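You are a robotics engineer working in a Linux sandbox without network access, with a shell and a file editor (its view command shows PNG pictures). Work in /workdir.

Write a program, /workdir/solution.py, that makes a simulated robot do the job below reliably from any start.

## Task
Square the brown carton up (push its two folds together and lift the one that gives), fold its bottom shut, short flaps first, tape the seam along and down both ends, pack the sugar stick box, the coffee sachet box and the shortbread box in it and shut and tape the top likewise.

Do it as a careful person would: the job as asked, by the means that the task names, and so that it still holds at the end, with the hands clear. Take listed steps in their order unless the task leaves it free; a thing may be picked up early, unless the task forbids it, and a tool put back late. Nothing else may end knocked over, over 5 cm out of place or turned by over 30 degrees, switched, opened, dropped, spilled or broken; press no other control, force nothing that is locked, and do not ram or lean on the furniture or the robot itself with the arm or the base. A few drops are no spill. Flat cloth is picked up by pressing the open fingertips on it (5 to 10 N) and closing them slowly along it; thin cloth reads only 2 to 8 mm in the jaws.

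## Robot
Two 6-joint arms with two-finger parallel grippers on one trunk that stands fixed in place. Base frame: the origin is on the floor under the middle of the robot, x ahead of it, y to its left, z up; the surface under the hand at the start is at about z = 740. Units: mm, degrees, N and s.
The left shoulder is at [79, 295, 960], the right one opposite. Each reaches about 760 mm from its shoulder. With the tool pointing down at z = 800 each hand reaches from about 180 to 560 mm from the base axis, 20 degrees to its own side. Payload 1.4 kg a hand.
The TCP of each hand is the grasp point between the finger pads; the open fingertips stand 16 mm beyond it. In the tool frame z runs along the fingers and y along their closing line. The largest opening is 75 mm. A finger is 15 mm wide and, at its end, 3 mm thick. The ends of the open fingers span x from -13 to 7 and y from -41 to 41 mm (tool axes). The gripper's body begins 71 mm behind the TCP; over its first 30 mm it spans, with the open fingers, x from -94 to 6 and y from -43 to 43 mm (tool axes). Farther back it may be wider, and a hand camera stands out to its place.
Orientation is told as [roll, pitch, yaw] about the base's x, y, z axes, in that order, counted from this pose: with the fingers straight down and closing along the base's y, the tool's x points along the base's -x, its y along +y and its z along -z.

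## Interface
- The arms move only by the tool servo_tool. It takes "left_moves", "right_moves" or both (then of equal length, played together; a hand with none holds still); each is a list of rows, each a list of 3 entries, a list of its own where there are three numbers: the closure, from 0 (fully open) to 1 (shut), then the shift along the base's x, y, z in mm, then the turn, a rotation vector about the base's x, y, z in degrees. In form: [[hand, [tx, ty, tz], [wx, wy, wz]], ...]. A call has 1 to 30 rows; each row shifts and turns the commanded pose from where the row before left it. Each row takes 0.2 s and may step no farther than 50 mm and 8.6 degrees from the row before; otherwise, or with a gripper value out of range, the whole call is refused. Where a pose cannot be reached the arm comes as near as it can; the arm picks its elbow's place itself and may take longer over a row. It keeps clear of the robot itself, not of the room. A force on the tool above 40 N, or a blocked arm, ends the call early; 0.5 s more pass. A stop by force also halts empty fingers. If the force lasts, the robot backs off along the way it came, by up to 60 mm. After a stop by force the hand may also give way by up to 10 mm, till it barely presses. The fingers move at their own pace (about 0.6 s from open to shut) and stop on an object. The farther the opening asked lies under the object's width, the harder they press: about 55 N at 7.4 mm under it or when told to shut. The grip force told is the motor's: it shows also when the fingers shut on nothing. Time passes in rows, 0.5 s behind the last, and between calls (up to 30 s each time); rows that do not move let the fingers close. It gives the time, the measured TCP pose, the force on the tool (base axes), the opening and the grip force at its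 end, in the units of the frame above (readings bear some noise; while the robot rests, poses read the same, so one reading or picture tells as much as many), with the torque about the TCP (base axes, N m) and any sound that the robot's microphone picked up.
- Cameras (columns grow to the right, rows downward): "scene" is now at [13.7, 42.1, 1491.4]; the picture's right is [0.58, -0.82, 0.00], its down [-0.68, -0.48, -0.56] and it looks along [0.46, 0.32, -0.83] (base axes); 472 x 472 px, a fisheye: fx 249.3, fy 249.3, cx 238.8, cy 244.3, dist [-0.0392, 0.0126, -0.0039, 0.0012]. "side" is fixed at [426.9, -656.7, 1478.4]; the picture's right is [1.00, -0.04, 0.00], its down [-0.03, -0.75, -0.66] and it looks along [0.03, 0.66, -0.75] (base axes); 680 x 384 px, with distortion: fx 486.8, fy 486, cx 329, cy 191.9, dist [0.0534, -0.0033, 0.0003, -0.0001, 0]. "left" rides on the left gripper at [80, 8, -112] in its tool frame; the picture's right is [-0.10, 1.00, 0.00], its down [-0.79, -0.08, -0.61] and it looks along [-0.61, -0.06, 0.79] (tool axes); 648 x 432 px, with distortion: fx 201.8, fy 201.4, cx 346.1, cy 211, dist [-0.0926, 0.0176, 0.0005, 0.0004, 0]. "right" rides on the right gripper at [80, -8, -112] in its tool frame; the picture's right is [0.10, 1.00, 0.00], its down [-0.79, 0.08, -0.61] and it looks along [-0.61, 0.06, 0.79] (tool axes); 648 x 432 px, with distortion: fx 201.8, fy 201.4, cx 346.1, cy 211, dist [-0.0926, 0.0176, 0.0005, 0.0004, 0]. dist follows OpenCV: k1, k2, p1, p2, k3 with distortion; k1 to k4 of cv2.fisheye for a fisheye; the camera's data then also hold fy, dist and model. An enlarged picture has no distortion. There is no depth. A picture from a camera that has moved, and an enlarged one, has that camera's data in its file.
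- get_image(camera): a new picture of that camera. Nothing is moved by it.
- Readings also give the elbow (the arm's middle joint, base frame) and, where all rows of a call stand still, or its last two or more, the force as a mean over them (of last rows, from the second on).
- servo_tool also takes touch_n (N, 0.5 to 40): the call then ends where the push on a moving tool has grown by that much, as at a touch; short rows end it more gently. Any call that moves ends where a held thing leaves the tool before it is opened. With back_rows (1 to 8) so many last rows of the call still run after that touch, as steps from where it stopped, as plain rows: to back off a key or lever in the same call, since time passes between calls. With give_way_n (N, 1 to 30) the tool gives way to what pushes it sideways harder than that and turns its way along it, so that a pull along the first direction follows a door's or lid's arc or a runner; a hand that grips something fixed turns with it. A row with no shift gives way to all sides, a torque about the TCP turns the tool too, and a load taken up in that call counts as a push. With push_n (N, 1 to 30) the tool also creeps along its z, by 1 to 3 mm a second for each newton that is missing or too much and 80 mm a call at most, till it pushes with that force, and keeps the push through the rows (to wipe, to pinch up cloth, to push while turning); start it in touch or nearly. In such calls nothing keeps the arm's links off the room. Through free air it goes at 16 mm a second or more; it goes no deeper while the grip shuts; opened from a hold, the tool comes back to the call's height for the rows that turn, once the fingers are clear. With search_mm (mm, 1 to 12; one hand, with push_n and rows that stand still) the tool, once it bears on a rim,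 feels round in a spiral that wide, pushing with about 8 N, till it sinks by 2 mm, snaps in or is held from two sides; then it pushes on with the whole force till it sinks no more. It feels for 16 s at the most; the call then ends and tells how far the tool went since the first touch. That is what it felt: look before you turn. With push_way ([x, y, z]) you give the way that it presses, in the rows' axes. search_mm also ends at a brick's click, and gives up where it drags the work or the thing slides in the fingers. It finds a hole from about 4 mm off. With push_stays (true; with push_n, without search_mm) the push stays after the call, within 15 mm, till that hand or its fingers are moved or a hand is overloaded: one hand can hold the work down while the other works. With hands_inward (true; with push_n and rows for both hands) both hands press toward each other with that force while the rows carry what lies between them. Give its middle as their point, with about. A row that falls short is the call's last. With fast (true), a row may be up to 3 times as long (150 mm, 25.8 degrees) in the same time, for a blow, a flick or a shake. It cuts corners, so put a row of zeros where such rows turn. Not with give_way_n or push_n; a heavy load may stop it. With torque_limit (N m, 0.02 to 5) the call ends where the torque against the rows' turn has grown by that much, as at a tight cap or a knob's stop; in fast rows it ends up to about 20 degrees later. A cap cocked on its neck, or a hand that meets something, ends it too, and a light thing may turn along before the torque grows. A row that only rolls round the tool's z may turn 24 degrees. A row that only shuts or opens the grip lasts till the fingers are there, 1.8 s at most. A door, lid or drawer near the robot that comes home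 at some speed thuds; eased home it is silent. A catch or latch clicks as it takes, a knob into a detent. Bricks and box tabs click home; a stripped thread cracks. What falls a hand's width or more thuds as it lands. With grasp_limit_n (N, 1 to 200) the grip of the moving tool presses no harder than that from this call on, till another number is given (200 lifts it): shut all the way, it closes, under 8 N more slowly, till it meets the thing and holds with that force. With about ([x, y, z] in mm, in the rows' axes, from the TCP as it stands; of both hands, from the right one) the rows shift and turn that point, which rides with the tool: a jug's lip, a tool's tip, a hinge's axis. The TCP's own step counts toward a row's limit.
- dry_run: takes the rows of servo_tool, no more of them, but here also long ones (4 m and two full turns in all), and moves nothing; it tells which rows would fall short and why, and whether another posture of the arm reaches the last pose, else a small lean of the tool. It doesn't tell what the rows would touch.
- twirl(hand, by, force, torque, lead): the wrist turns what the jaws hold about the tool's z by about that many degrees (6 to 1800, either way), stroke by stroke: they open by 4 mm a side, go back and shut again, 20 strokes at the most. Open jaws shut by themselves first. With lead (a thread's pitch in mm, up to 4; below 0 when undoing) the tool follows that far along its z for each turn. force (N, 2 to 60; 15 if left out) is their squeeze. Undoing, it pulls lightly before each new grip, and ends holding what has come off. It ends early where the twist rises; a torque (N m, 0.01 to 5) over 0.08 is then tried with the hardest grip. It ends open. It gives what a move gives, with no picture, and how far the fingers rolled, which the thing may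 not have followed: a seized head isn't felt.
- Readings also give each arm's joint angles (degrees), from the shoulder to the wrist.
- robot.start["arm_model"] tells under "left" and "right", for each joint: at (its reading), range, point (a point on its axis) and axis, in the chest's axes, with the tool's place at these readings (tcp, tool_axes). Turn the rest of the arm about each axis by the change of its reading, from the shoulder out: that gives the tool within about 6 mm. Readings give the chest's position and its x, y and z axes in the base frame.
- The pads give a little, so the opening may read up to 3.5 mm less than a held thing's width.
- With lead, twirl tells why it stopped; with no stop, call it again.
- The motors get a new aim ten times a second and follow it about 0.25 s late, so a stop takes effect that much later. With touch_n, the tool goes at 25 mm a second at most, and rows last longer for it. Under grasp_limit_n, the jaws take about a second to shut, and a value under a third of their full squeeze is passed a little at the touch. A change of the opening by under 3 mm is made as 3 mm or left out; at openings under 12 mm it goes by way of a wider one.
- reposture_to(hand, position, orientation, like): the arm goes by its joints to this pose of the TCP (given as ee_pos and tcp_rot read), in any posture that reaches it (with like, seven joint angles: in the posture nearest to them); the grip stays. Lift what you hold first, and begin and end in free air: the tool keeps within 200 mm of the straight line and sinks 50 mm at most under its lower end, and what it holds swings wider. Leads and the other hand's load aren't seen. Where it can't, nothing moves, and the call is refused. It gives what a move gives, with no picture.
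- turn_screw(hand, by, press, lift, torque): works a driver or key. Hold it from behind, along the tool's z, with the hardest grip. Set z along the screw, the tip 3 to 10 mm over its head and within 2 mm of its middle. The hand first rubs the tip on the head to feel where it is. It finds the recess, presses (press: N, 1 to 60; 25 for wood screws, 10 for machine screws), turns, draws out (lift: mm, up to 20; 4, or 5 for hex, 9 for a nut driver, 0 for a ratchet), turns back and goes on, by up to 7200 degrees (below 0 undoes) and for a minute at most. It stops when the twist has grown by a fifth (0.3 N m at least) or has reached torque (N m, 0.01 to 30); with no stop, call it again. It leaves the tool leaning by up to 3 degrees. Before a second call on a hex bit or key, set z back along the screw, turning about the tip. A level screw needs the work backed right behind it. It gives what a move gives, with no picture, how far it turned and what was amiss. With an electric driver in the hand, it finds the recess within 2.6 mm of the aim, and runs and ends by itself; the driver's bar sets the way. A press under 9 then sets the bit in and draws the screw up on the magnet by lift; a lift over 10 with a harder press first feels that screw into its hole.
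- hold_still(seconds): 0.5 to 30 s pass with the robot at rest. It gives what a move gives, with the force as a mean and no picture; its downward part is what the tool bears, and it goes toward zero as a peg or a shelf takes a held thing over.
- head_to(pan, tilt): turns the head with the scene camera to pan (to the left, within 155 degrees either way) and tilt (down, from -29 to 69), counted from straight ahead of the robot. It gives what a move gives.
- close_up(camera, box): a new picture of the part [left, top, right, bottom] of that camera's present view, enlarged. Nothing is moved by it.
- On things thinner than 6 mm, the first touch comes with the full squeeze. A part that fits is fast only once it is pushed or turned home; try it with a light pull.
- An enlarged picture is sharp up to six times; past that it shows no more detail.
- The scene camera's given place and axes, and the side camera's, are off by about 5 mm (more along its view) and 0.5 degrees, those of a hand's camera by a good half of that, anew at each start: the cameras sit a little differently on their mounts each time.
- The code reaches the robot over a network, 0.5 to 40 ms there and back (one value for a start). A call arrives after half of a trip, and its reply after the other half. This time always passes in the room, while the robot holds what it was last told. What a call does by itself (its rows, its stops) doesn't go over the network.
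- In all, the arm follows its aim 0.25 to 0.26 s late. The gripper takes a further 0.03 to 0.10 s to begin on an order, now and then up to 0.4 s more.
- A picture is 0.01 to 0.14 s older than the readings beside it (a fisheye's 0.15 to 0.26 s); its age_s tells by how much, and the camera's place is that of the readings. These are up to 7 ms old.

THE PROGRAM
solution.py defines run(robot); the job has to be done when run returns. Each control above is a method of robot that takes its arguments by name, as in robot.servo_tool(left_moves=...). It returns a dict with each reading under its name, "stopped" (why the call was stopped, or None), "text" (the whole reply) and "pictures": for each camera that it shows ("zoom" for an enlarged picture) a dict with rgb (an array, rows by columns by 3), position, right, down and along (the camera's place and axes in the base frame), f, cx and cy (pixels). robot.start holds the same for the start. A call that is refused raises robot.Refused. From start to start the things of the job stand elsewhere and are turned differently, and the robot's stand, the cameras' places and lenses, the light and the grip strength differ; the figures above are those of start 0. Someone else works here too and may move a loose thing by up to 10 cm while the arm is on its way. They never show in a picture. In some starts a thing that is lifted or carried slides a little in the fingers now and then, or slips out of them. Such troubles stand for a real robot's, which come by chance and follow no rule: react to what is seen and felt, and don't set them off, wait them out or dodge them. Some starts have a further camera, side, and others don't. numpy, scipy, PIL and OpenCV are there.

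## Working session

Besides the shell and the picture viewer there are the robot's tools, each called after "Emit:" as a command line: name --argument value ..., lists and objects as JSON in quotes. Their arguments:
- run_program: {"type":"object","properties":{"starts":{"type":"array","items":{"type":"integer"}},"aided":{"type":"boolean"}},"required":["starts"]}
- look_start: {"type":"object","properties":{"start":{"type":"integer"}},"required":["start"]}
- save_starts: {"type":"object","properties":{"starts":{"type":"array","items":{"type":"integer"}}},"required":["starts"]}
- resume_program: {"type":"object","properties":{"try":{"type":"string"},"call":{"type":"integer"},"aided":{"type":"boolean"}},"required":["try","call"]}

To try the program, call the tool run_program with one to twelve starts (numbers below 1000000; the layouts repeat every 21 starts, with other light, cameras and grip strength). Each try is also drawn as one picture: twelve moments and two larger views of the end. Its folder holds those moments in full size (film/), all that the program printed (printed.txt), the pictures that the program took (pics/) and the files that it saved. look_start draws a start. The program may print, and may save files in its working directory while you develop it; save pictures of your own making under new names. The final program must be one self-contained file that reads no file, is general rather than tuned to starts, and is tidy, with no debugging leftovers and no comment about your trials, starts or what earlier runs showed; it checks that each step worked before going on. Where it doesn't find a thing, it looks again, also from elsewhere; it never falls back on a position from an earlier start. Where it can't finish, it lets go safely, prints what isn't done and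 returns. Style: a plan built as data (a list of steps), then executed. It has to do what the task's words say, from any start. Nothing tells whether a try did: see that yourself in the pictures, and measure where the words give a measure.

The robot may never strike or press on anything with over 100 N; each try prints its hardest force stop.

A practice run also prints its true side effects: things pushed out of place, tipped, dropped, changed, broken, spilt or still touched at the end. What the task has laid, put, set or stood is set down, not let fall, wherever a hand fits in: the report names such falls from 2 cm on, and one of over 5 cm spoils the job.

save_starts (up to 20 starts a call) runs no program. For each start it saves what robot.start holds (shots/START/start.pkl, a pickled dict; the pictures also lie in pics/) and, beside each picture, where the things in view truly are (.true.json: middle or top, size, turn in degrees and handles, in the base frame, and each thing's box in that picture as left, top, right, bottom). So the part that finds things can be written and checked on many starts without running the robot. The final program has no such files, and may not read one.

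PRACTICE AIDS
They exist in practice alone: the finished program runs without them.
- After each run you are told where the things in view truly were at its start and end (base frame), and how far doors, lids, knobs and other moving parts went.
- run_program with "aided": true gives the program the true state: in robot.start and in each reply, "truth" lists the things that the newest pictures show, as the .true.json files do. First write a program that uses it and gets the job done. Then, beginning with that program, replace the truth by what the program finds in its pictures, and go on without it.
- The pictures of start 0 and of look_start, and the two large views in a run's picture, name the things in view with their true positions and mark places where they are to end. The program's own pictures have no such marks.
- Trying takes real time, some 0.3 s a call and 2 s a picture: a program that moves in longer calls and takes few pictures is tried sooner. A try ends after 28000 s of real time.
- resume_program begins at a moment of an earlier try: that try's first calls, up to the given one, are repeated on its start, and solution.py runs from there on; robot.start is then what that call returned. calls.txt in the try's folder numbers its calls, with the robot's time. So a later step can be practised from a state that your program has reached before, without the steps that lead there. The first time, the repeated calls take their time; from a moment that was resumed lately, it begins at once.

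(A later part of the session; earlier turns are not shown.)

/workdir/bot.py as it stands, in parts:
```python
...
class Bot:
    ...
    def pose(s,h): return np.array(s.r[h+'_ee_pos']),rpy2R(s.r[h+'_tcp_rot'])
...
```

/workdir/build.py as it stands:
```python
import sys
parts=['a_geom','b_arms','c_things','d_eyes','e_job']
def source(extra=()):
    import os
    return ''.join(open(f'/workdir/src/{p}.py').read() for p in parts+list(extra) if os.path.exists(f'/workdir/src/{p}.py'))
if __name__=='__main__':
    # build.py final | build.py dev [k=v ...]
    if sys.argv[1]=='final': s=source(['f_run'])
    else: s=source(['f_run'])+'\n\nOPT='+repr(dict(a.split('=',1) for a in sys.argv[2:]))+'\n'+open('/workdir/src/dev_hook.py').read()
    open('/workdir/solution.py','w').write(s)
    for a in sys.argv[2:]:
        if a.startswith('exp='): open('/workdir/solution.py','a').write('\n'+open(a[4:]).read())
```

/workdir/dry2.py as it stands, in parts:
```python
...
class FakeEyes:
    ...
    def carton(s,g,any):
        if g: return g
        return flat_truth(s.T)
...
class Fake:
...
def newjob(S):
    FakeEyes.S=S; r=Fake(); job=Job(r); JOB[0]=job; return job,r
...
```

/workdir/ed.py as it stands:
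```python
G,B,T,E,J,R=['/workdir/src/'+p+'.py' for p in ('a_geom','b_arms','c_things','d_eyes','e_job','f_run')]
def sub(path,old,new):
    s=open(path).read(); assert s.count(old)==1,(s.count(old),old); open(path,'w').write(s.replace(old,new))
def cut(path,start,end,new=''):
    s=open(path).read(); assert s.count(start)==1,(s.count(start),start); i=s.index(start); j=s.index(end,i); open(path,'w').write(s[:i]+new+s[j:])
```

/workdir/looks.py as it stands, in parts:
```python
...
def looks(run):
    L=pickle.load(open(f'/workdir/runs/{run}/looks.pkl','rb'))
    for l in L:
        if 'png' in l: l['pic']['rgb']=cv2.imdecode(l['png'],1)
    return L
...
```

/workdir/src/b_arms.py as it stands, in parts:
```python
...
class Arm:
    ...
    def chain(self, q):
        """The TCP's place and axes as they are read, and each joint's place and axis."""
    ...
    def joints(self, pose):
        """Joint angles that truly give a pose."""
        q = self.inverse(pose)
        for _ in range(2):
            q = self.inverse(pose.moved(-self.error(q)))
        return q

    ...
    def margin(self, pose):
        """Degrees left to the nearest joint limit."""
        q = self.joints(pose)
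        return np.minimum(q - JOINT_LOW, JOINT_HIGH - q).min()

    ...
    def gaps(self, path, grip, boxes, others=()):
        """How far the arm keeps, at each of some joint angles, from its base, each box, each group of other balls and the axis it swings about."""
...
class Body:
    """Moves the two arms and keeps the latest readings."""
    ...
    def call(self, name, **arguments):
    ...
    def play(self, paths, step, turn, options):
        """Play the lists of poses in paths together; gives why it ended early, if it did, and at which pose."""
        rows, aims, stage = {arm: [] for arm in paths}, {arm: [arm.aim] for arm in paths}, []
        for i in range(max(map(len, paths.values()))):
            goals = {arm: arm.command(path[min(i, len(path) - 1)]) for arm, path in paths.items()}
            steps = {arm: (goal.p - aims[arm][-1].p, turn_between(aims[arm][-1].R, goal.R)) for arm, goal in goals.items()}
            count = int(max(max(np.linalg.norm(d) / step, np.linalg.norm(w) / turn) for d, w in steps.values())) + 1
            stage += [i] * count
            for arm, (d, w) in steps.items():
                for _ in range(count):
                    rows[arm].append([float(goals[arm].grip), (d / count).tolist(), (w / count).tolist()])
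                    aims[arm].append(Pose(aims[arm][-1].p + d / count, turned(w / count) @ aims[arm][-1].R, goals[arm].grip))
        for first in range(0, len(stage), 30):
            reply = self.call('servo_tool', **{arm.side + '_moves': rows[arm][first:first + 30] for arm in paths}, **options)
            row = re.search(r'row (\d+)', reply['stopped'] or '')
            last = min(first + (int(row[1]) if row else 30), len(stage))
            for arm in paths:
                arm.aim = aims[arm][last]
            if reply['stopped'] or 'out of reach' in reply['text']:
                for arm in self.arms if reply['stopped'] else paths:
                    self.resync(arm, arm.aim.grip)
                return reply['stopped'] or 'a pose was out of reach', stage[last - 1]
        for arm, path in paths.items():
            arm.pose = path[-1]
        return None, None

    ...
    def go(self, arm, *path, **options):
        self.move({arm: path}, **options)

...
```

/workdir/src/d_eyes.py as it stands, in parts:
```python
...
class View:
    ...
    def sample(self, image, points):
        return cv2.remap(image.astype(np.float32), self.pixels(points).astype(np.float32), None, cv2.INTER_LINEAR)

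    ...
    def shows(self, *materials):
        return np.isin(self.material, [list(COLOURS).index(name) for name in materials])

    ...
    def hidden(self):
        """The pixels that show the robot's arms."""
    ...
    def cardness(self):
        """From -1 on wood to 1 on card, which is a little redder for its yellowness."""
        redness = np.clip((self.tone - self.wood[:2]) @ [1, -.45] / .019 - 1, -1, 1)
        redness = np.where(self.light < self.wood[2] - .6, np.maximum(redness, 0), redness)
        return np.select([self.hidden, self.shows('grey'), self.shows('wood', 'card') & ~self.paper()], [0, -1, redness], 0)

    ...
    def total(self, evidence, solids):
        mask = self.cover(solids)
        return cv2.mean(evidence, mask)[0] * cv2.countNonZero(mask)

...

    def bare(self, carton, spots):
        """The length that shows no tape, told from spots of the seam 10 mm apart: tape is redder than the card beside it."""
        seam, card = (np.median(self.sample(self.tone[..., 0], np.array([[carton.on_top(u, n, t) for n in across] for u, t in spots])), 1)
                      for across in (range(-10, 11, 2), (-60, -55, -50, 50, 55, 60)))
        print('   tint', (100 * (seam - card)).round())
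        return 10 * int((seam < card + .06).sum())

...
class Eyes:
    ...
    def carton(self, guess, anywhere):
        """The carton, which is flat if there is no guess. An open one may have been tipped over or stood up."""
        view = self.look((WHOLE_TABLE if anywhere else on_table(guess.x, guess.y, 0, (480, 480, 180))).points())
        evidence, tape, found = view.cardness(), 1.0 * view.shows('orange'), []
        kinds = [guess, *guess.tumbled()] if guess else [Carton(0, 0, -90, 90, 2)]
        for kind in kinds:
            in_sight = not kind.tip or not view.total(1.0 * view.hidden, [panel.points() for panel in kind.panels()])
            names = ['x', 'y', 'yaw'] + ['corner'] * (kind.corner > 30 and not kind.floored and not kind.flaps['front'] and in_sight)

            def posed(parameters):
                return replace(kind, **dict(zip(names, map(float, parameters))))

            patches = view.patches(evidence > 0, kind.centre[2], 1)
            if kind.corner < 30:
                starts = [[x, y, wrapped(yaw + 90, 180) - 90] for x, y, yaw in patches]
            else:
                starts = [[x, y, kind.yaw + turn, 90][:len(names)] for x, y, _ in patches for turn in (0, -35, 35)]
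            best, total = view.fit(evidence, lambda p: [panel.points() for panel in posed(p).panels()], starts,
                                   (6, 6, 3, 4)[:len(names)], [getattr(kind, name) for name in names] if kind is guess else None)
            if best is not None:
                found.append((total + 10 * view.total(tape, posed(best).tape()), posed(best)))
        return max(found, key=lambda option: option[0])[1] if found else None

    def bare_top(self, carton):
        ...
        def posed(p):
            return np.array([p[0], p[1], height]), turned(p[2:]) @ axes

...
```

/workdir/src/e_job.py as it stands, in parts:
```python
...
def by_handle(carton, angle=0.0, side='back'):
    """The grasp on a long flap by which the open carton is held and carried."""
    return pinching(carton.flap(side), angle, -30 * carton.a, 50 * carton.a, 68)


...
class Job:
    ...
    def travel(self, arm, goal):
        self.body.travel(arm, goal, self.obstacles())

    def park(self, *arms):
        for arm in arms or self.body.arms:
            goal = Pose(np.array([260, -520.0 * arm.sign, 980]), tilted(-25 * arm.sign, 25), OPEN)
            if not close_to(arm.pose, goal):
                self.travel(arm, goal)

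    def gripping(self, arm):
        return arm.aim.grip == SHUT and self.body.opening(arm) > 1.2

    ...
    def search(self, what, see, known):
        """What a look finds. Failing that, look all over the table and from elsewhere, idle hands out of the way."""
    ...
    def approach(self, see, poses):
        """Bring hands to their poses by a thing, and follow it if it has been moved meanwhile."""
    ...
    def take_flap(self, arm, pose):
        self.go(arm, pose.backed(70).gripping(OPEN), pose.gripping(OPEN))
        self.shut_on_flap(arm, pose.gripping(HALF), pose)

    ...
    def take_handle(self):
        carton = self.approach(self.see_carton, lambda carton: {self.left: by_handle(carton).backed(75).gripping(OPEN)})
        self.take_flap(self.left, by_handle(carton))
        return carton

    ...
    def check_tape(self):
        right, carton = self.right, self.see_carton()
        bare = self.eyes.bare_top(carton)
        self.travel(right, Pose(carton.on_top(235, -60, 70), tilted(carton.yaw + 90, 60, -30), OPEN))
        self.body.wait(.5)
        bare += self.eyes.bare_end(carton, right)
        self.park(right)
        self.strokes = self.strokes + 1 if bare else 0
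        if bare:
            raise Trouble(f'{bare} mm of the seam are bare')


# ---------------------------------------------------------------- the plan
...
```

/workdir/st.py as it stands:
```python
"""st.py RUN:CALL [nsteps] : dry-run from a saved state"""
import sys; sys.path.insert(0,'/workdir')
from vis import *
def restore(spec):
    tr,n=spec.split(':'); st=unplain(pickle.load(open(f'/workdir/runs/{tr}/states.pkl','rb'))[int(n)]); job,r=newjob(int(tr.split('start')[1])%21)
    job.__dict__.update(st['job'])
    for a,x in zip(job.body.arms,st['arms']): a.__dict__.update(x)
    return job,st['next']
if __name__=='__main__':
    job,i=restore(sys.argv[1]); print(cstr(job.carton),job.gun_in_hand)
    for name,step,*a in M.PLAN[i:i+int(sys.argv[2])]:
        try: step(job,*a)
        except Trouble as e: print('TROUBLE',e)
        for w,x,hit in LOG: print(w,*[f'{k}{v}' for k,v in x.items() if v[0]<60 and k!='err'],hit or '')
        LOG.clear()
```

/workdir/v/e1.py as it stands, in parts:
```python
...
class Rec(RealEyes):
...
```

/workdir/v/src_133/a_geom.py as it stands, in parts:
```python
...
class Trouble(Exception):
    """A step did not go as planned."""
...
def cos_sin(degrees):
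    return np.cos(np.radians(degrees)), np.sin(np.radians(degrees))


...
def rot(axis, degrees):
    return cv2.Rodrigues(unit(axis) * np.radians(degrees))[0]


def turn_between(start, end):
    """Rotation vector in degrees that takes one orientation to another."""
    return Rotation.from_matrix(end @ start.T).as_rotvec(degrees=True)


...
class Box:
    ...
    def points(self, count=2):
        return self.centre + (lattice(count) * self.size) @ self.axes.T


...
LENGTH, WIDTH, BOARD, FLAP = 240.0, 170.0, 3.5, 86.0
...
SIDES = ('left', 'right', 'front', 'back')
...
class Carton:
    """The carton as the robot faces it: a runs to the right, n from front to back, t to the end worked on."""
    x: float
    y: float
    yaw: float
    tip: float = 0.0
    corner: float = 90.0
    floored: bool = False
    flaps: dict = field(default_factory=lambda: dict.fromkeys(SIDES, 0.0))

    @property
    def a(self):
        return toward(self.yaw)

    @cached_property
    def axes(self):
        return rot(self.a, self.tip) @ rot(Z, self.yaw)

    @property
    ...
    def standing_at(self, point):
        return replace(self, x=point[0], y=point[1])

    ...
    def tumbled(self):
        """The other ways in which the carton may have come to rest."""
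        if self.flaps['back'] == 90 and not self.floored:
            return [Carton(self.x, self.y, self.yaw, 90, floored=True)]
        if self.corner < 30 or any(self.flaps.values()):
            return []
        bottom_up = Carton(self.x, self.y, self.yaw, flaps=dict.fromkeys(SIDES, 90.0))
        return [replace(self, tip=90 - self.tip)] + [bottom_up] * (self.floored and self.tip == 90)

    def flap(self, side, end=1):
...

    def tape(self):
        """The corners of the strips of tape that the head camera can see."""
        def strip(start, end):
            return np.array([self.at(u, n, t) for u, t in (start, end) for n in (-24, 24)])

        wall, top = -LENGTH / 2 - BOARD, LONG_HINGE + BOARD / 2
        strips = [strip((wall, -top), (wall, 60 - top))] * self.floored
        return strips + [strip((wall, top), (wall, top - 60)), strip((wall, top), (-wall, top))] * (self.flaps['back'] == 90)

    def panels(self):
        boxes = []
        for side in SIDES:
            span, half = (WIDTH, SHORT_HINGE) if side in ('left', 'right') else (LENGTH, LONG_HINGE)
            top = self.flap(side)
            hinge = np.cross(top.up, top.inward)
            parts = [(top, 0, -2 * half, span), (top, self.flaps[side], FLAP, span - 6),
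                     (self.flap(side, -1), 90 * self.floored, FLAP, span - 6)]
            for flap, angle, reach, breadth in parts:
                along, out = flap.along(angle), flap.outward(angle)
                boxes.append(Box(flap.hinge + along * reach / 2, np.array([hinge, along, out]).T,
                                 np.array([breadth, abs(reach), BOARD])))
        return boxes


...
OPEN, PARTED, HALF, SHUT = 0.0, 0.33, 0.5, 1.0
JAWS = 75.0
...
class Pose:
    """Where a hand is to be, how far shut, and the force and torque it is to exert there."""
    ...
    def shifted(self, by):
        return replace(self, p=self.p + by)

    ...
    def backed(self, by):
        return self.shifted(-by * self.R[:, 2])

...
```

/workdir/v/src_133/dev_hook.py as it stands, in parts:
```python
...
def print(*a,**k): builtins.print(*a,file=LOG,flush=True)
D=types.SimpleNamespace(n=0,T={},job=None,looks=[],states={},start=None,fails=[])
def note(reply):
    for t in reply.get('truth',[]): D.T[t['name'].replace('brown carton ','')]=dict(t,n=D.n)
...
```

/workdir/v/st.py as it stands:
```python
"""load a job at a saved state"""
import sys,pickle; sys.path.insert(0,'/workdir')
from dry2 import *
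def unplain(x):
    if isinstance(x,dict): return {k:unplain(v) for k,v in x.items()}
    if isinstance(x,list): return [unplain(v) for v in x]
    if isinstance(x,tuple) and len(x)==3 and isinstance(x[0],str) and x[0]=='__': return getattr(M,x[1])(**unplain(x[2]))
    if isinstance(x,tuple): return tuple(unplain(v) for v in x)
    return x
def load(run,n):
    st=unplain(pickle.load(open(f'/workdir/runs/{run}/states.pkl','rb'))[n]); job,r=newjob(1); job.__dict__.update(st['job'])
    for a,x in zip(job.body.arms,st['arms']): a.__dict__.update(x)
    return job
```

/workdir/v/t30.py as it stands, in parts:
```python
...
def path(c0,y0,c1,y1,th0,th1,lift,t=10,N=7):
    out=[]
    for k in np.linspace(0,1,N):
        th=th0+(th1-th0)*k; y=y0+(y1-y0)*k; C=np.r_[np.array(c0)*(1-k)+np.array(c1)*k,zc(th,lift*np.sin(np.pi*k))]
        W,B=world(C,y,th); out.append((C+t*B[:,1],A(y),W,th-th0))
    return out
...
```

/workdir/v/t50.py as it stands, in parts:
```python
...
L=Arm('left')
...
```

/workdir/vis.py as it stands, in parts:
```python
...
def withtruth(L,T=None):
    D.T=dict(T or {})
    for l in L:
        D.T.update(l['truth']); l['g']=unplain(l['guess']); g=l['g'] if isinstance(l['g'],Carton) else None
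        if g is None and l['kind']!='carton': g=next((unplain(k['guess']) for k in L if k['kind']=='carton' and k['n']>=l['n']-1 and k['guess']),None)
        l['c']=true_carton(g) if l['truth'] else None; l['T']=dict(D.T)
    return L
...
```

```bash
cd /workdir; cat > /tmp/p.py <<'EOF'
from ed import *
sub(G,"""    floored: bool = False
    flaps: dict = field(default_factory=lambda: dict.fromkeys(SIDES, 0.0))
""","""    floored: bool = False
    flaps: dict = field(default_factory=lambda: dict.fromkeys(SIDES, 0.0))
    taped: bool = False
""")
sub(G,"        if self.flaps['back'] == 90 and not self.floored:","        if self.taped and not self.floored:")
sub(G,"flaps=dict.fromkeys(SIDES, 90.0))\n        return [replace","flaps=dict.fromkeys(SIDES, 90.0), taped=True)\n        return [replace")
cut(G,"    def tape(self):","    def panels(self):")
sub(E,"""        evidence, tape, found = view.cardness(), 1.0 * view.shows('orange'), []
""","""        evidence, found = view.cardness(), []
""")
sub(E,"""                found.append((total + 10 * view.total(tape, posed(best).tape()), posed(best)))
        return max(found, key=lambda option: option[0])[1] if found else None
""","""                face, due = view.upper_face(posed(best)), 'tape' if kind.taped else 'wall' if kind.tip else 'inside'
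                found.append((face == due or (face is None and kind is guess), total, posed(best)))
        return max(found, key=lambda option: option[:2])[2] if found else None
""")
sub(E,"""    def bare(self, carton, spots):""","""    def upper_face(self, carton):
        \"\"\"Whether the carton shows its shaded inside, a wall or tape on top; None if that is hidden.\"\"\"
        corners = np.concatenate([panel.points() for panel in carton.panels()])
        middle = (corners.max(0) + np.r_[corners.min(0)[:2], corners[:, 2].max()]) / 2
        grid = middle + np.array([[(u, n, 0) for n in range(-65, 66, 5)] for u in range(-100, 101, 10)]) @ rot(Z, carton.yaw).T
        seen = self.sample(self.shows('card', 'wood', 'orange') & ~self.hidden, grid) > .5
        if seen.mean() < .3:
            return None
        if np.median(self.sample(self.light, grid)[seen]) < self.wood[2] - .38:
            return 'inside'
        redness = self.sample(self.tone[..., 0], grid)
        return 'tape' if np.median(np.median(redness[:, 10:17], 1) - np.median(redness[:, np.r_[-3:3]], 1)) > .08 else 'wall'

    def bare(self, carton, spots):""")
sub(J,"""            raise Trouble(f'{bare} mm of the seam are bare')
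""","""            raise Trouble(f'{bare} mm of the seam are bare')
        self.carton.taped = True
""")
EOF
python3 /tmp/p.py; python3 build.py dev; cat vis.py | head -60
```

```text
import sys; sys.path.insert(0,'/workdir')
from dry2 import *
from looks import *
import time
H=open('/workdir/src/dev_hook.py').read()
D=types.SimpleNamespace(T={})
exec(H[H.index('def true_carton'):H.index('def record')]+H[H.index('def unplain'):H.index('#EYES')]+H[H.index('def true_gun'):H.index('def roller_str')])
def withtruth(L,T=None):
    D.T=dict(T or {})
    for l in L:
        D.T.update(l['truth']); l['g']=unplain(l['guess']); g=l['g'] if isinstance(l['g'],Carton) else None
        if g is None and l['kind']!='carton': g=next((unplain(k['guess']) for k in L if k['kind']=='carton' and k['n']>=l['n']-1 and k['guess']),None)
        l['c']=true_carton(g) if l['truth'] else None; l['T']=dict(D.T)
    return L
def woodof(l):
    v=View(l['pic'],np.zeros(6)); m=v.cover([on_table(550,100,0,(380,700,1)).points()])>0
    return np.r_[np.median(v.tone[m],0),np.median(v.light[m])]
def draw(im,v,solids,col=(0,255,255)):
    im=np.ascontiguousarray(im.copy())
    for s in solids: cv2.polylines(im,[cv2.convexHull((v.pixels(s)*16).astype(np.int32))],True,col,1,cv2.LINE_AA,4)
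    return im
GC=dict(zip(GOODS,('blue','red','green')))
def truecam(L):
    """camera mount that makes true things fit"""
    wood=woodof([l for l in L if l['kind']=='goods'][0]); terms=[]
    for l in L:
        if not l['truth']: continue
        v=View(l['pic'],np.zeros(6),wood)
        if l['kind']=='goods' and len(terms)<6:
            for k in GOODS:
                t=l['T'][k]; terms.append((l['pic'],(v.shows(GC[k])*2.-1)*~v.shows('grey'),[on_table(*t['centre'][:2],t['yaw'],GOODS[k]).points()]))
        if l['kind']=='carton' and l['reading']['left_ee_pos'][1]>480 and l['reading']['right_ee_pos'][1]<-480 and l['c']:
            terms.append((l['pic'],v.cardness(),[b.points() for b in l['c'].panels()]))
    vs=[View(p,np.zeros(6),wood) for p,_,_ in terms]; base=[(v.position,v.axes) for v in vs]
    def score(m):
        t=0
        for v,(p,A),(_,e,s) in zip(vs,base,terms): v.position=p+m[:3]; v.axes=turned(m[3:]/10)@A; t+=v.total(e,s)/np.sqrt(len(s))
        return t-(m**2).sum()*.5
    m=np.zeros(6)
    for k in range(3): m,_=climb(score,m,np.full(6,5.-k),400)
    return np.r_[m[:3],m[3:]/10],wood
```

```bash
cd /workdir/v; cat > k2.py <<'EOF'
from e1 import *
import glob,os,pickle
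bad=0;n=0
for name in sys.argv[1:]:
    if not os.path.exists('/workdir/runs/'+name+'/looks.pkl'): continue
    b=Body(Fake()); e=Rec(b); L=withtruth(looks(name)); out=[]
    for l in L:
        g=l['g']
        if l['kind']!='carton' or not g or not l['truth'] or 'back wall' not in l['truth']: continue
        if g.flaps['back']==90 and not g.floored and l['step']>=17: g.taped=True
        if not g.tumbled(): continue
        e.views=[]; e.queue=[l]; e.mount,e.wood=l['mount'],l['wood']
        c=e.carton(g,l['anywhere']); t=l['c']; n+=1
        if t is None or c is None: out.append(f"{l['n']} none"); continue
        T=l['T']; up=np.array(T['back top flap']['pivot'])[2]-np.array(T['back bottom flap']['pivot'])[2]
        true='lying' if abs(up)<30 else 'open' if up>0 or l['step']<17 else 'up'
        seen='lying' if c.tip else 'up' if c.taped else 'open'
        if true!=seen: out.append(f"{l['n']} true {true} seen {seen} {e.v.upper_face(c)}"); bad+=1
    print(name,n,out,flush=True)
EOF
grep -n "D.step" ../src/dev_hook.py; (timeout 560 python3 k2.py 138_start37 138_start28 134_start21 134_start23 134_start26 > /tmp/a.txt 2>&1 &) ; timeout 560 python3 k2.py 138_start38 138_start32 134_start27 134_start35 134_start40; sleep 20; cat /tmp/a.txt
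```

```text
40:    b=D.job.body; D.looks.append(dict(kind=kind,n=D.n,pic={k:v for k,v in pic.items() if k!='rgb'},png=cv2.imencode('.png',pic['rgb'])[1],truth={k:v for k,v in D.T.items() if v['n']==D.n},guess=plain(guess),reading={k:v for k,v in b.reading.items() if k not in('pictures','truth','text')},load=[a.load for a in b.arms],step=D.step))
138:    c=true_carton(job.carton); side='front' if 'long' in D.step else 'back' if 'hold' in D.step else arm.side; f=c.flap(side); m=job.body.measured(arm); P=m.p+m.R@TIP-f.hinge; an=c.flaps[side]
155:    note(robot.start); job=D.job=Job(robot); first=0; D.n=0; D.step=''
167:            D.step=name=st.name
Traceback (most recent call last):
  File "/workdir/v/k2.py", line 16, in <module>
    true='lying' if abs(up)<30 else 'open' if up>0 or l['step']<17 else 'up'
                                                      ^^^^^^^^^^^^
TypeError: '<' not supported between instances of 'str' and 'int'Traceback (most recent call last):
  File "/workdir/v/k2.py", line 16, in <module>
    true='lying' if abs(up)<30 else 'open' if up>0 or l['step']<17 else 'up'
                                                      ^^^^^^^^^^^^
TypeError: '<' not supported between instances of 'str' and 'int'
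```

```bash
cd /workdir/v; sed -i "s/l\['step'\]>=17/late/; s/or l\['step'\]<17/or not late/; s/^        g=l\['g'\]$/        g=l['g']; late=late or 'tip the' in l['step']/; s/out=\[\]$/out=[]; late=False/" k2.py; (timeout 560 python3 k2.py 138_start37 138_start28 134_start21 134_start23 134_start26 > /tmp/a.txt 2>&1 &) ; timeout 540 python3 k2.py 138_start38 138_start32 134_start27 134_start35 134_start40; sleep 20; cat /tmp/a.txt
```

```text
138_start38 6 []
138_start32 16 []
134_start27 33 []
134_start35 44 []
134_start40 62 []
138_start37 6 ['371 true open seen up inside']
138_start28 15 []
134_start21 31 []
134_start23 44 []
134_start26 64 ['238 true open seen lying wall', '239 true open seen lying wall', '240 true open seen lying wall']
```

```bash
cd /workdir/v; grep -E "^(23[4-9]|24[0-2]) " ../runs/134_start26/track.txt | cut -c1-130; python3 e1.py 134_start26:238:239:240
```

```text
234 hold_ stay<wait<square_up | (430,-70) yaw -80 tip 90 al 135  | red[632,-603,769]9? sug[419,344,758]-91 cof[537,210,760]107 sho
235 servo square_up | (436,-109) yaw -80 tip 90 al 104  | red[632,-603,769]9? sug[419,344,758]-91 cof[537,210,760]107 sho[538,324,
236 servo square_up | (439,-123) yaw -80 tip 90 al 94  | red[632,-603,769]9? sug[419,344,758]-91 cof[537,210,760]107 sho[538,324,7
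237 servo travel<travel<park | (439,-123) yaw -80 tip 90 al 94  | red[632,-603,769]9? sug[419,344,758]-91 cof[537,210,760]107 sho[
238 close look<look<carton | (439,-123) yaw -80 tip 90 al 94  | red[632,-603,769]9? sug[419,344,758]-91 cof[537,210,760]107 sho[53
239 close look<look<carton | (439,-123) yaw -80 tip 90 al 94  | red[632,-603,769]9? sug[419,344,758]-91 cof[537,210,760]107 sho[53
240 close look<look<carton | (439,-123) yaw -80 tip 90 al 94  | red[632,-603,769]9? sug[419,344,758]-91 cof[537,210,760]107 sho[53
241 servo travel<travel<approach | (439,-123) yaw -80 tip 90 al 94  | red[632,-603,769]9? sug[419,344,758]-91 cof[537,210,760]107 
242 servo travel<travel<approach | (439,-123) yaw -80 tip 90 al 94  | red[632,-603,769]9? sug[419,344,758]-91 cof[537,210,760]107 
== 134_start26
238 carton (439,-123) yaw -80 tip 90 al 94 true (439,-123) yaw -79 tip 90 al 94  0.7s
239 carton (439,-122) yaw -80 tip 90 al 94 true (439,-123) yaw -79 tip 90 al 94  0.7s
240 carton (439,-122) yaw -80 tip 90 al 94 true (439,-123) yaw -79 tip 90 al 94  0.7s
```

View /workdir/v/a.png

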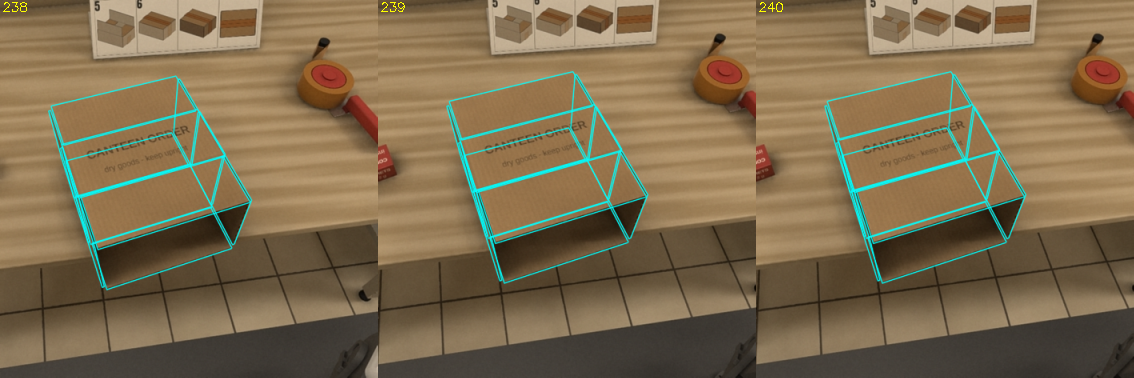

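```bash
cd /workdir; cat dry3.py; cat > v/h1.py <<'EOF'
from st import *
job,r=newjob(1); L=job.left
def info(p):
    q=L.joints(p); return f"m{L.margin(p):.0f} sh{L.gaps([q],OPEN,[])[0,1]:.0f} w{L.chain(q)[2][4].round()} b{L.chain(q)[2][3].round()}"
for pl in [(466,-77,-50),(432,-100,-64),(428,-102,-59),(445,-95,-60),(420,-110,-70)]:
    carton=Carton(*pl,90,floored=True); p=by_handle(carton); print(pl,'plain',info(p),'|',info(p.backed(75)),'|',info(p.shifted(50*carton.t)))
    for hooked in (12,20.,30):
        def tipped(carton, by):
            c, s = cos_sin(by)
            shift = np.cross(Z, carton.a) * (carton.foot * (1 - c) + (WIDTH / 2 + BOARD) * s - by / 2)
            return replace(carton, tip=90 - by).standing_at(carton.centre + shift)
        def under(carton, by):
            R = by_handle(tipped(carton, hooked)).R
            return Pose(by_handle(tipped(carton, by)).p + np.interp(by, (0, hooked), (-12, JAWS / 2 - 4)) * R[:, 1], R, OPEN)
        print('    hook',hooked,info(under(carton,0)),'|',info(under(carton,0).backed(70)))
EOF
cd v; python3 h1.py; grep -E "^(32[0-9]|33[0-4]) " ../runs/138_start38/track.txt | cut -c1-60,170-400
```

```text
"""compact per-step worst values: dry3.py START dx dy dyaw"""
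import dry2
from dry2 import *
M.print=lambda *a,**k:None
def run(S,first=3):
    job,r=newjob(S); out={}
    for i,st in enumerate(M.PLAN):
        if i in(1,2): continue
        try: st.action(job)
        except Trouble as e: print(S,st.name,'TROUBLE',e); return
        W={}
        for w,x,hit in LOG:
            for k,v in x.items():
                if k!='err' and v[0]<{'m':4,'gap':20,'body':5,'gun':15,'handle':20,'sheet':18,'card':8,'lying':10}[k] and v<W.get(k,((999,),))[0]: W[k]=(v,w.split('<')[-1])
        LOG.clear()
        if W: print(' ',i,st.name[:22],*[f'{k}{v}@{w}'.replace("'",'').replace(' ','') for k,(v,w) in W.items()])
if __name__=='__main__':
    for a in [a for a in sys.argv if '=' in a]: sys.argv.remove(a); k,v=a.split('='); M.PLACES[k][1]=eval(v); print(a,end=' ')
    for S in sys.argv[1:]: print('==',S); run(int(S))
(466, -77, -50) plain m22 sh14 w[ 184. -145.  915.] b[164. -74. 915.] | m15 sh13 w[ 110. -132.  915.] b[102. -58. 915.] | m18 sh13 w[ 146. -177.  915.] b[ 133. -104.  915.]
    hook 12 m25 sh36 w[ 185. -145.  933.] b[165. -76. 954.] | m18 sh39 w[ 116. -132.  942.] b[108. -65. 972.]
    hook 20.0 m28 sh55 w[ 187. -142.  952.] b[169. -78. 984.] | m21 sh51 w[ 121. -128.  967.] b[ 112.  -67. 1008.]
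    hook 30 m34 sh79 w[ 194. -137.  975.] b[ 176.  -78. 1016.] | m28 sh67 w[ 130. -121.  998.] b[ 120.  -65. 1046.]
(432, -100, -64) plain m12 sh13 w[142. -98. 915.] b[127. -25. 915.] | m5 sh2 w[ 74. -67. 915.] b[ 71.   7. 915.] | m15 sh11 w[  97. -120.  915.] b[ 91. -46. 915.]
    hook 12 m31 sh31 w[143. -98. 933.] b[128. -27. 949.] | m27 sh11 w[ 80. -69. 942.] b[ 76.   2. 963.]
    hook 20.0 m38 sh50 w[146. -96. 952.] b[131. -28. 977.] | m30 sh27 w[ 84. -66. 967.] b[ 80.   1. 998.]
    hook 30 m43 sh63 w[154. -92. 975.] b[ 138.  -28. 1009.] | m36 sh48 w[ 95. -61. 998.] b[  89.    2. 1036.]
(428, -102, -59) plain m17 sh13 w[ 139. -125.  915.] b[125. -52. 915.] | m11 sh1 w[  68. -101.  915.] b[ 67. -27. 915.] | m20 sh12 w[  96. -151.  915.] b[ 90. -77. 915.]
    hook 12 m29 sh31 w[ 139. -125.  933.] b[126. -54. 952.] | m21 sh11 w[  74. -101.  942.] b[ 72. -32. 968.]
    hook 20.0 m32 sh50 w[ 143. -123.  952.] b[130. -56. 981.] | m25 sh27 w[ 79. -99. 967.] b[  76.  -34. 1004.]
    hook 30 m37 sh63 w[ 150. -118.  975.] b[ 137.  -56. 1013.] | m31 sh46 w[ 89. -93. 998.] b[  85.  -33. 1042.]
(445, -95, -60) plain m15 sh13 w[ 156. -113.  915.] b[139. -41. 915.] | m9 sh11 w[ 85. -87. 915.] b[ 80. -13. 915.] | m18 sh13 w[ 112. -138.  915.] b[104. -65. 915.]
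    hook 12 m32 sh31 w[ 156. -113.  933.] b[140. -43. 950.] | m24 sh20 w[ 91. -88. 942.] b[ 86. -18. 964.]
    hook 20.0 m35 sh50 w[ 159. -111.  952.] b[143. -44. 979.] | m28 sh33 w[ 96. -86. 967.] b[  90.  -19. 1000.]
    hook 30 m40 sh74 w[ 167. -107.  975.] b[ 150.  -44. 1010.] | m34 sh53 w[106. -80. 998.] b[  99.  -18. 1038.]
(420, -110, -70) plain m8 sh13 w[132. -77. 915.] b[118.  -5. 915.] | m1 sh-4 w[ 67. -40. 915.] b[ 65.  34. 915.] | m10 sh5 w[ 85. -95. 915.] b[ 80. -21. 915.]
    hook 12 m26 sh30 w[132. -77. 933.] b[119.  -6. 948.] | m25 sh8 w[ 73. -42. 942.] b[ 70.  30. 960.]
    hook 20.0 m38 sh44 w[136. -76. 952.] b[122.  -7. 975.] | m35 sh26 w[ 78. -40. 967.] b[ 74.  29. 995.]
    hook 30 m47 sh50 w[144. -73. 975.] b[ 129.   -8. 1006.] | m41 sh42 w[ 89. -36. 998.] b[  83.   29. 1033.]
320 close look<look<carton | (428,-102) yaw -59 tip 90 ? | r978]74
321 close look<look<carton | (428,-102) yaw -59 tip 90 ? | r978]74
322 servo travel<travel<approach | (428,-102) yaw -59 tip 90,-521,977]74
323 servo travel<travel<approach | (428,-102) yaw -59 tip 90,-521,977]74 left hand out of reach, approached as far as the arm can: row 21 (row 21: the arm would meet the robot's body; short by 11.0 mm and 1.0 degrees)
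324 servo travel<travel<approach | (428,-102) yaw -59 tip 90,-521,977]74 left hand out of reach, approached as far as the arm can: row 1 (row 1: the arm would meet the robot's body; short by 16.0 mm and 2.0 degrees)
325 get_i post_mortem | (428,-102) yaw -59 tip 90  | red[3884
326 close post_mortem | (428,-102) yaw -59 tip 90  | red[3884
327 get_i post_mortem | (428,-102) yaw -59 tip 90  | red[3884
328 close post_mortem | (428,-102) yaw -59 tip 90  | red[3884
329 servo let_go | (428,-102) yaw -59 tip 90  | red[388,-491
330 servo let_go | (428,-102) yaw -59 tip 90  | red[388,-491eft hand out of reach, approached as far as the arm can: row 2 (row 2: the arm would meet the robot's body; short by 13.0 mm and 0.0 degrees)
331 servo let_go | (428,-102) yaw -59 tip 90  | red[388,-491eft hand out of reach, approached as far as the arm can: row 1 (row 1: the arm would meet the robot's body; short by 11.0 mm and 0.0 degrees)
332 servo travel<travel<park | (428,-102) yaw -59 tip 90  | 09,1035]74 left hand out of reach, approached as far as the arm can: row 1 (row 1: the arm would meet the robot's body; short by 15.0 mm and 0.0 degrees)
333 servo travel<travel<park | (476,-10) yaw -119 tip 90  | ,1035]74
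334 servo travel<travel<park | (476,-10) yaw -119 tip 90  | ,1035]74
```

```bash
cd /workdir; cat build.py; sed -n 120,190p src/dev_hook.py
```

```text
import sys
parts=['a_geom','b_arms','c_things','d_eyes','e_job']
def source(extra=()):
    import os
    return ''.join(open(f'/workdir/src/{p}.py').read() for p in parts+list(extra) if os.path.exists(f'/workdir/src/{p}.py'))
if __name__=='__main__':
    # build.py final | build.py dev [k=v ...]
    if sys.argv[1]=='final': s=source(['f_run'])
    else: s=source(['f_run'])+'\n\nOPT='+repr(dict(a.split('=',1) for a in sys.argv[2:]))+'\n'+open('/workdir/src/dev_hook.py').read()
    open('/workdir/solution.py','w').write(s)
    for a in sys.argv[2:]:
        if a.startswith('exp='): open('/workdir/solution.py','a').write('\n'+open(a[4:]).read())
def play(s,*a):
    r=_play(s,*a)
    if r[0]: print('  stop',D.n,r[0][:110])
    return r
Body.play=play
_move=Body.move
def move(s,paths,**k):
    f=sys._getframe(1); names=[]
    while f:
        if f.f_code.co_name not in('go','move','travel','run','<module>') and f.f_code.co_filename==move.__code__.co_filename: names.append(f'{f.f_code.co_name}:{f.f_lineno}')
        f=f.f_back
    s.sounds0=len(s.sounds)
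    try: _move(s,paths,**k)
    except Trouble as e: print('  !!',D.n,names[:2],str(e)[:60]); raise
    if any(n.split(':')[0] in OPT.get('v','').split(',') for n in names) and 'park' not in str(names):
        print('  ',D.n,names[0].split(':')[0][:9],cstr(true_carton(D.job.carton)),*[f'e{a.side[0]}{(s.measured(a).p-a.pose.p).round()}' for a in paths],s.sounds[s.sounds0:].replace('heard:',''),roller_str(D.job) if 'tape_seam' in str(names) and s.right in paths else '',tip_str(D.job,list(paths)[0]) if 'push_flap' in names[0] else '')
Body.move=move
def tip_str(job,arm):
    c=true_carton(job.carton); side='front' if 'long' in D.step else 'back' if 'hold' in D.step else arm.side; f=c.flap(side); m=job.body.measured(arm); P=m.p+m.R@TIP-f.hinge; an=c.flaps[side]
    return f"tip r{P@f.along(an):.0f} h{P@f.outward(an):.0f} n{P@c.n:.0f}"
def post_mortem(job):
    b=job.body; P=job.carton.centre if job.carton else [450,-100,800]
    for cam,h in (('scene',90),('side',150)):
        try:
            u,v=_project(b.call('get_image',camera=cam)['pictures'][cam],P)[0]; b.call('close_up',camera=cam,box=[int(max(u-h,0)),int(max(v-h*.8,0)),int(u+h),int(min(v+h*.8,384))])
        except Exception as e: print('no',cam)
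real_run=run
def run(robot):
    try: run1(robot)
    finally:
        try: robot.close_up(camera='scene',box=[226,440,246,460])
        except Exception: pass
        pickle.dump(D.looks,open('looks.pkl','wb')); LOG.close(); L=open('log.txt').read().split('\n')
        builtins.print(len(D.fails),'troubles |',*[l[:50] for l in L if l][-1:],'| stops',sum(l.startswith('  stop') for l in L))
def run1(robot):
    note(robot.start); job=D.job=Job(robot); first=0; D.n=0; D.step=''
    if 'resume' in OPT:
        import glob,re
        tr,n=[(d.split('/')[-2],n) for d in glob.glob(f'/workdir/runs/{OPT["resume"]}*/calls.txt') for n,t in re.findall(r'^(\d+) ([\d.]+) s',open(d).read(),re.M) if abs(float(t)-robot.start['time_s'])<.16 and int(n) in pickle.load(open(d.replace('calls.txt','states.pkl'),'rb'))][0]; print('resumed',tr,n)
        S=pickle.load(open(f'/workdir/runs/{tr}/states.pkl','rb')); D.states={k:v for k,v in S.items() if k<=int(n)}; st=unplain(S[int(n)]); D.n=int(n); first=st['next']; D.T=dict(st['T'],**D.T)
        job.__dict__.update(st['job']); job.eyes.__dict__.update(st['eyes'])
        for a,x in zip(job.body.arms,st['arms']): a.__dict__.update(x)
    class Stop(Exception): pass
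    count=[0]
    def wrap(st,i):
        act=st.action
        def f(job):
            D.step=name=st.name
            if i>=int(OPT.get('upto',99)) or count[0]>=int(OPT.get('steps',999)): raise Stop
            count[0]+=1
            try: act(job)
            except Trouble as trouble:
                print(f'FAILED {name}: {trouble} |',D.n,cstr(true_carton(job.carton))); D.fails.append(name); post_mortem(job)
                if OPT.get('retry')=='0': raise Stop
                raise
            c=true_carton(job.carton); extra=''
            if name.startswith('pack') and c: t=D.T[name[9:]]; extra=f"{(np.array(t['centre'])-c.centre)@c.axes} yaw {wrapped(t['yaw']-c.yaw,180):.0f} tilt {t['tilt']}"
            print(f'{i} #{D.n} t={job.body.reading["time_s"]:.0f} {name}:',cstr(c),extra,job.body.sounds.replace('heard:','').replace(', ',' ').replace('rip','r').replace(' r','r') if 'tape_seam' not in OPT.get('v','') else ''); job.body.sounds=''
            D.states[D.n]=plain(dict(next=i+1,T=dict(D.T),job={k:v for k,v in job.__dict__.items() if k not in('body','left','right','go','move','eyes')},eyes={k:v for k,v in job.eyes.__dict__.items() if k!='body'},arms=[dict(a.__dict__) for a in job.body.arms]))
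            pickle.dump(D.states,open('states.pkl','wb'))
        st.action=f
    for i,st in enumerate(PLAN): wrap(st,i)
    for i,st in {id(l):(i-1,l) for i,st in enumerate(PLAN) for l in st.lead_up if l not in PLAN}.values(): wrap(st,i)
    del PLAN[:first]; globals()['Job']=type('J',(),{'__new__':lambda c,r:job})
    try: real_run(robot)
    except Stop: pass
    except Exception: traceback.print_exc(file=LOG)
    if 'steps' in OPT: post_mortem(job)
```

```bash
cd /workdir; cat > v/x1.py <<'EOF'
def run1(robot):
    note(robot.start); job=D.job=Job(robot); D.n=0; D.step=''; L=job.left; b=job.body
    job.park()
    def tipped(carton, by):
        c, s = cos_sin(by)
        shift = np.cross(Z, carton.a) * (carton.foot * (1 - c) + (WIDTH / 2 + BOARD) * s - by / 2)
        return replace(carton, tip=90 - by).standing_at(carton.centre + shift)
    def under(carton, by,hooked):
        R = by_handle(tipped(carton, hooked)).R
        return Pose(by_handle(tipped(carton, by)).p + np.interp(by, (0, hooked), (-12, JAWS / 2 - 4)) * R[:, 1], R, OPEN)
    base=by_handle(Carton(466,-77,-55,90,floored=True)).gripping(OPEN).shifted(20*Z)
    job.travel(L,base)
    for pl in [(466,-77,-50),(428,-102,-59),(435,-102,-63),(420,-110,-70)]:
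        c=Carton(*pl,90,floored=True)
        for nm,p in [('plain',by_handle(c)),('up15',by_handle(c).shifted(15*Z)),('up40',by_handle(c).shifted(40*Z)),('hook20',under(c,0,20))]:
            rows=[[0,(p.p-L.aim.p).tolist(),turn_between(L.aim.R,p.R).tolist()]]+[[0,(-8*p.R[:,2]).tolist(),[0,0,0]]]*22
            t=b.call('dry_run',left_moves=rows)['text']; m=re.search(r'row (\d+)',t)
            k=int(m[1]) if m else None; q=L.joints(p.backed(8*(k-1))) if m else None
            print(pl,nm,t[:130].replace('\n',' '),'' if k is None else (8*(k-1),L.chain(q)[2][2:5].round().tolist(),L.gaps([q],OPEN,[])[0,1].round()))
EOF
python3 build.py dev exp=v/x1.py
```

```text
(no output)
```

Emit:
run_program --starts '[38]' --aided true

```text
start 38: the program ran to its end; ended at 20 s after 23 calls; force stops 0; side effects: none; picture: runs/139_start38/film.png
truly, at the start (base frame, mm): brown carton middle [336.0, -73.0, 742.0], turned -89.0 degrees; sugar stick box middle [271.0, 160.0, 758.0], turned -99.0 degrees; brown carton inside top [291.0, -74.0, 828.0], turned -89.0 degrees; coffee sachet box middle [377.0, 213.0, 760.0], turned 115.0 degrees; shortbread box middle [530.0, 179.0, 757.0], turned -92.0 degrees; brown carton front bottom flap middle [242.0, -75.0, 742.0], turned to 0.0 degrees (shut 90.0, open 0.0); brown carton left wall middle [335.0, -38.0, 749.0], turned to 2.0 degrees (shut 90.0, open 0.0); brown carton left bottom flap middle [245.0, -40.0, 749.0], turned to 0.0 degrees (shut 90.0, open 0.0); brown carton back wall middle [338.0, -243.0, 752.0], turned to 178.0 degrees (shut 90.0, open 0.0); brown carton back bottom flap middle [245.0, -245.0, 752.0], turned to 0.0 degrees (shut 90.0, open 0.0); brown carton front top flap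 middle [429.0, -72.0, 742.0], turned to 0.0 degrees (shut 90.0, open 0.0); brown carton left top flap middle [425.0, -37.0, 749.0], turned to 0.0 degrees (shut 90.0, open 0.0); brown carton back top flap middle [432.0, -242.0, 752.0], turned to 0.0 degrees (shut 90.0, open 0.0); leaflet middle [652.0, -211.0, 873.0], turned -96.0 degrees
truly, at the end (base frame, mm): brown carton middle [336.0, -73.0, 742.0], turned -89.0 degrees; sugar stick box middle [271.0, 160.0, 758.0], turned -99.0 degrees; brown carton inside top [291.0, -74.0, 828.0], turned -89.0 degrees; coffee sachet box middle [377.0, 213.0, 760.0], turned 115.0 degrees; shortbread box middle [530.0, 179.0, 757.0], turned -92.0 degrees; brown carton left wall middle [335.0, -38.0, 749.0], turned to 2.0 degrees (shut 90.0, open 0.0); brown carton front top flap middle [429.0, -72.0, 742.0], turned to 0.0 degrees (shut 90.0, open 0.0); brown carton left top flap middle [425.0, -37.0, 749.0], turned to 0.0 degrees (shut 90.0, open 0.0); brown carton back wall middle [338.0, -243.0, 752.0], turned to 178.0 degrees (shut 90.0, open 0.0); brown carton front bottom flap middle [242.0, -75.0, 742.0], turned to 0.0 degrees (shut 90.0, open 0.0); brown carton left bottom flap middle [245.0, -40.0, 749.0], turned to 0.0 degrees (shut 90.0, open 0.0); brown carton back top flap middle [432.0, -242.0, 752.0], turned to 0.0 degrees (shut 90.0, open 0.0); brown carton back bottom flap middle [245.0, -245.0, 752.0], turned to 0.0 degrees (shut 90.0, open 0.0); brown carton right wall middle [339.0, -279.0, 745.0], turned to 2.0 degrees (shut 90.0, open 0.0); brown carton right top flap middle [429.0, -277.0, 745.0], turned to -0.0 degrees (shut 90.0, open 0.0); brown carton right bottom flap middle [249.0, -280.0, 745.0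], turned to -0.0 degrees (shut 90.0, open 0.0)
truly, parts that move: brown carton front bottom flap turns from 90 (shut) to 0 (open) degrees: 0 at the start, 0 to 0 on the way, 0 at the end; brown carton left wall turns from 90 (shut) to 0 (open) degrees: 2 at the start, 2 to 2 on the way, 2 at the end; brown carton left bottom flap turns from 90 (shut) to 0 (open) degrees: 0 at the start, 0 to 0 on the way, 0 at the end; brown carton back wall turns from 90 (shut) to 0 (open) degrees: 178 at the start, 178 to 178 on the way, 178 at the end; brown carton back bottom flap turns from 90 (shut) to 0 (open) degrees: 0 at the start, 0 to 0 on the way, 0 at the end; brown carton front top flap turns from 90 (shut) to 0 (open) degrees: 0 at the start, 0 to 0 on the way, 0 at the end; brown carton left top flap turns from 90 (shut) to 0 (open) degrees: 0 at the start, 0 to 0 on the way, 0 at the end; brown carton back top flap turns from 90 (shut) to 0 (open) degrees: 0 at the start, 0 to 0 on the way, 0 at the end
0 troubles | (420, -110, -70) hook20 left hand would fall short | stops 0
```

```bash
cd /workdir; cat runs/139*/log.txt | cut -c1-300
```

```text
(466, -77, -50) plain left hand would fall short: row 15, 16, 17, 18, 19, 20, 21, 22, 23 (row 15: the arm would meet the robot's body; short by 3.0 mm a (112, [[67.0, 79.0, 1131.0], [71.0, -52.0, 915.0], [74.0, -126.0, 915.0]], np.float64(9.0))
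(466, -77, -50) up15 left hand would fall short: row 17, 18, 19, 20, 21, 22, 23 (row 17: the arm would meet the robot's body; short by 3.0 mm and 0.0 d (128, [[59.0, 89.0, 1142.0], [58.0, -49.0, 930.0], [58.0, -123.0, 930.0]], np.float64(11.0))
(466, -77, -50) up40 left hand would fall short: row 20, 21, 22, 23 (row 20: the arm would meet the robot's body; short by 6.0 mm and 0.0 degrees; no c (152, [[48.0, 105.0, 1158.0], [39.0, -45.0, 955.0], [34.0, -119.0, 955.0]], np.float64(35.0))
(466, -77, -50) hook20 every row is in reach 
(428, -102, -59) plain left hand would fall short: row 8, 9, 10, 11, 12, 13, 14, 15, 16, 17, 18, 19, 20, 21, 22, 23 (row 8: the arm would meet the robot' (56, [[74.0, 85.0, 1138.0], [81.0, -33.0, 915.0], [86.0, -107.0, 915.0]], np.float64(11.0))
(428, -102, -59) up15 left hand would fall short: row 14, 15, 16, 17, 18, 19, 20, 21, 22, 23 (row 14: the arm would meet the robot's body; short by 8.0  (104, [[50.0, 100.0, 1153.0], [44.0, -17.0, 930.0], [41.0, -91.0, 930.0]], np.float64(10.0))
(428, -102, -59) up40 left hand would fall short: row 17, 18, 19, 20, 21, 22, 23 (row 17: the arm would meet the robot's body; short by 9.0 mm and 0.0 d (128, [[40.0, 121.0, 1170.0], [26.0, -10.0, 955.0], [18.0, -83.0, 955.0]], np.float64(35.0))
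(428, -102, -59) hook20 left hand would fall short: row 18, 19, 20, 21, 22, 23 (row 18: the arm would meet the robot's body; short by 6.0 mm and 0.0 degre (136, [[45.0, 167.0, 1198.0], [25.0, -21.0, 1032.0], [19.0, -76.0, 982.0]], np.float64(30.0))
(435, -102, -63) plain left hand would fall short: row 9, 10, 11, 12, 13, 14, 15, 16, 17, 18, 19, 20, 21, 22, 23 (row 9: the arm would meet the robot's b (64, [[74.0, 94.0, 1147.0], [81.0, -6.0, 915.0], [86.0, -80.0, 915.0]], np.float64(10.0))
(435, -102, -63) up15 left hand would fall short: row 18, 19, 20, 21, 22, 23 (row 18: the arm would meet the robot's body; short by 5.0 mm and 0.0 degre (136, [[39.0, 114.0, 1165.0], [28.0, 22.0, 930.0], [20.0, -52.0, 930.0]], np.float64(10.0))
(435, -102, -63) up40 left hand would fall short: row 18, 19, 20, 21, 22, 23 (row 18: the arm would meet the robot's body; short by 5.0 mm and 0.0 degre (136, [[41.0, 135.0, 1180.0], [28.0, 22.0, 955.0], [20.0, -52.0, 955.0]], np.float64(35.0))
(435, -102, -63) hook20 left hand would fall short: row 19, 20, 21, 22, 23 (row 19: the arm would meet the robot's body; short by 4.0 mm and 0.0 degrees;  (144, [[48.0, 190.0, 1208.0], [28.0, 16.0, 1027.0], [21.0, -44.0, 984.0]], np.float64(32.0))
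(420, -110, -70) plain left hand would fall short: row 6, 7, 8, 9, 10, 11, 12, 13, 14, 15, 16, 17, 18, 19, 20, 21, 22, 23 (row 6: the arm would meet the  (40, [[81.0, 101.0, 1153.0], [90.0, 16.0, 915.0], [97.0, -57.0, 915.0]], np.float64(11.0))
(420, -110, -70) up15 left hand would fall short: row 19, 20, 21, 22, 23 (row 19: the arm would meet the robot's body; short by 10.0 mm and 0.0 degrees; (144, [[30.0, 129.0, 1175.0], [20.0, 67.0, 930.0], [7.0, -5.0, 930.0]], np.float64(10.0))
(420, -110, -70) up40 left hand would fall short: row 19, 20, 21, 22, 23 (row 19: the arm would meet the robot's body; short by 9.0 mm and 0.0 degrees;  (144, [[35.0, 155.0, 1191.0], [20.0, 67.0, 955.0], [7.0, -5.0, 955.0]], np.float64(35.0))
(420, -110, -70) hook20 left hand would fall short: row 20, 21, 22, 23 (row 20: the arm would meet the robot's body; short by 7.0 mm and 0.0 degrees; no c (152, [[47.0, 223.0, 1218.0], [20.0, 65.0, 1023.0], [10.0, 2.0, 985.0]], np.float64(33.0))
```

```bash
cd /workdir; cat > /tmp/p.py <<'EOF'
from ed import *
sub(J,"self.go(arm, pose.backed(70).gripping(OPEN), pose.gripping(OPEN))\n        self.shut_on_flap","self.go(arm, pose.backed(45).gripping(OPEN), pose.gripping(OPEN))\n        self.shut_on_flap")
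sub(J,"""        carton = self.approach(self.see_carton, lambda carton: {self.left: by_handle(carton).backed(75).gripping(OPEN)})
""","""        \"\"\"Take the back flap. That of a lying carton is come at from a little above, which keeps the hand off the robot's shelf.\"\"\"
        carton = self.approach(self.see_carton, lambda carton: {self.left: by_handle(carton, -carton.tip / 9).backed(75).gripping(OPEN)})
""")
EOF
python3 /tmp/p.py; grep -E "^1[5-9] " runs/138_start38/log.txt runs/138_start37/log.txt| cut -c1-150; python3 build.py dev resume=138_start38 v=stand_up,hook_flap
```

```text
runs/138_start38/log.txt:15 #300 t=615 lay the tape gun beside the bottom: (374,-164) yaw -52 l90 r90 f90 b90  
runs/138_start38/log.txt:16 #306 t=624 see that the bottom is taped: (374,-164) yaw -52 l90 r90 f90 b90  
runs/138_start38/log.txt:17 #319 t=661 tip the carton over: (428,-102) yaw -59 tip 90   
runs/138_start38/log.txt:17 #358 t=753 tip the carton over: (435,-102) yaw -63 tip 90   
runs/138_start38/log.txt:17 #376 t=788 tip the carton over: (435,-102) yaw -63 tip 90   
runs/138_start38/log.txt:17 #394 t=822 tip the carton over: (435,-102) yaw -63 tip 90   
runs/138_start38/log.txt:17 #412 t=857 tip the carton over: (435,-102) yaw -63 tip 90   
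runs/138_start37/log.txt:15 #326 t=650 lay the tape gun beside the bottom: (432,-92) yaw -38 l91 r90 f90 b90  
runs/138_start37/log.txt:16 #332 t=662 see that the bottom is taped: (432,-92) yaw -38 l91 r90 f90 b90  
runs/138_start37/log.txt:17 #345 t=700 tip the carton over: (460,-77) yaw -45 tip 90   
```

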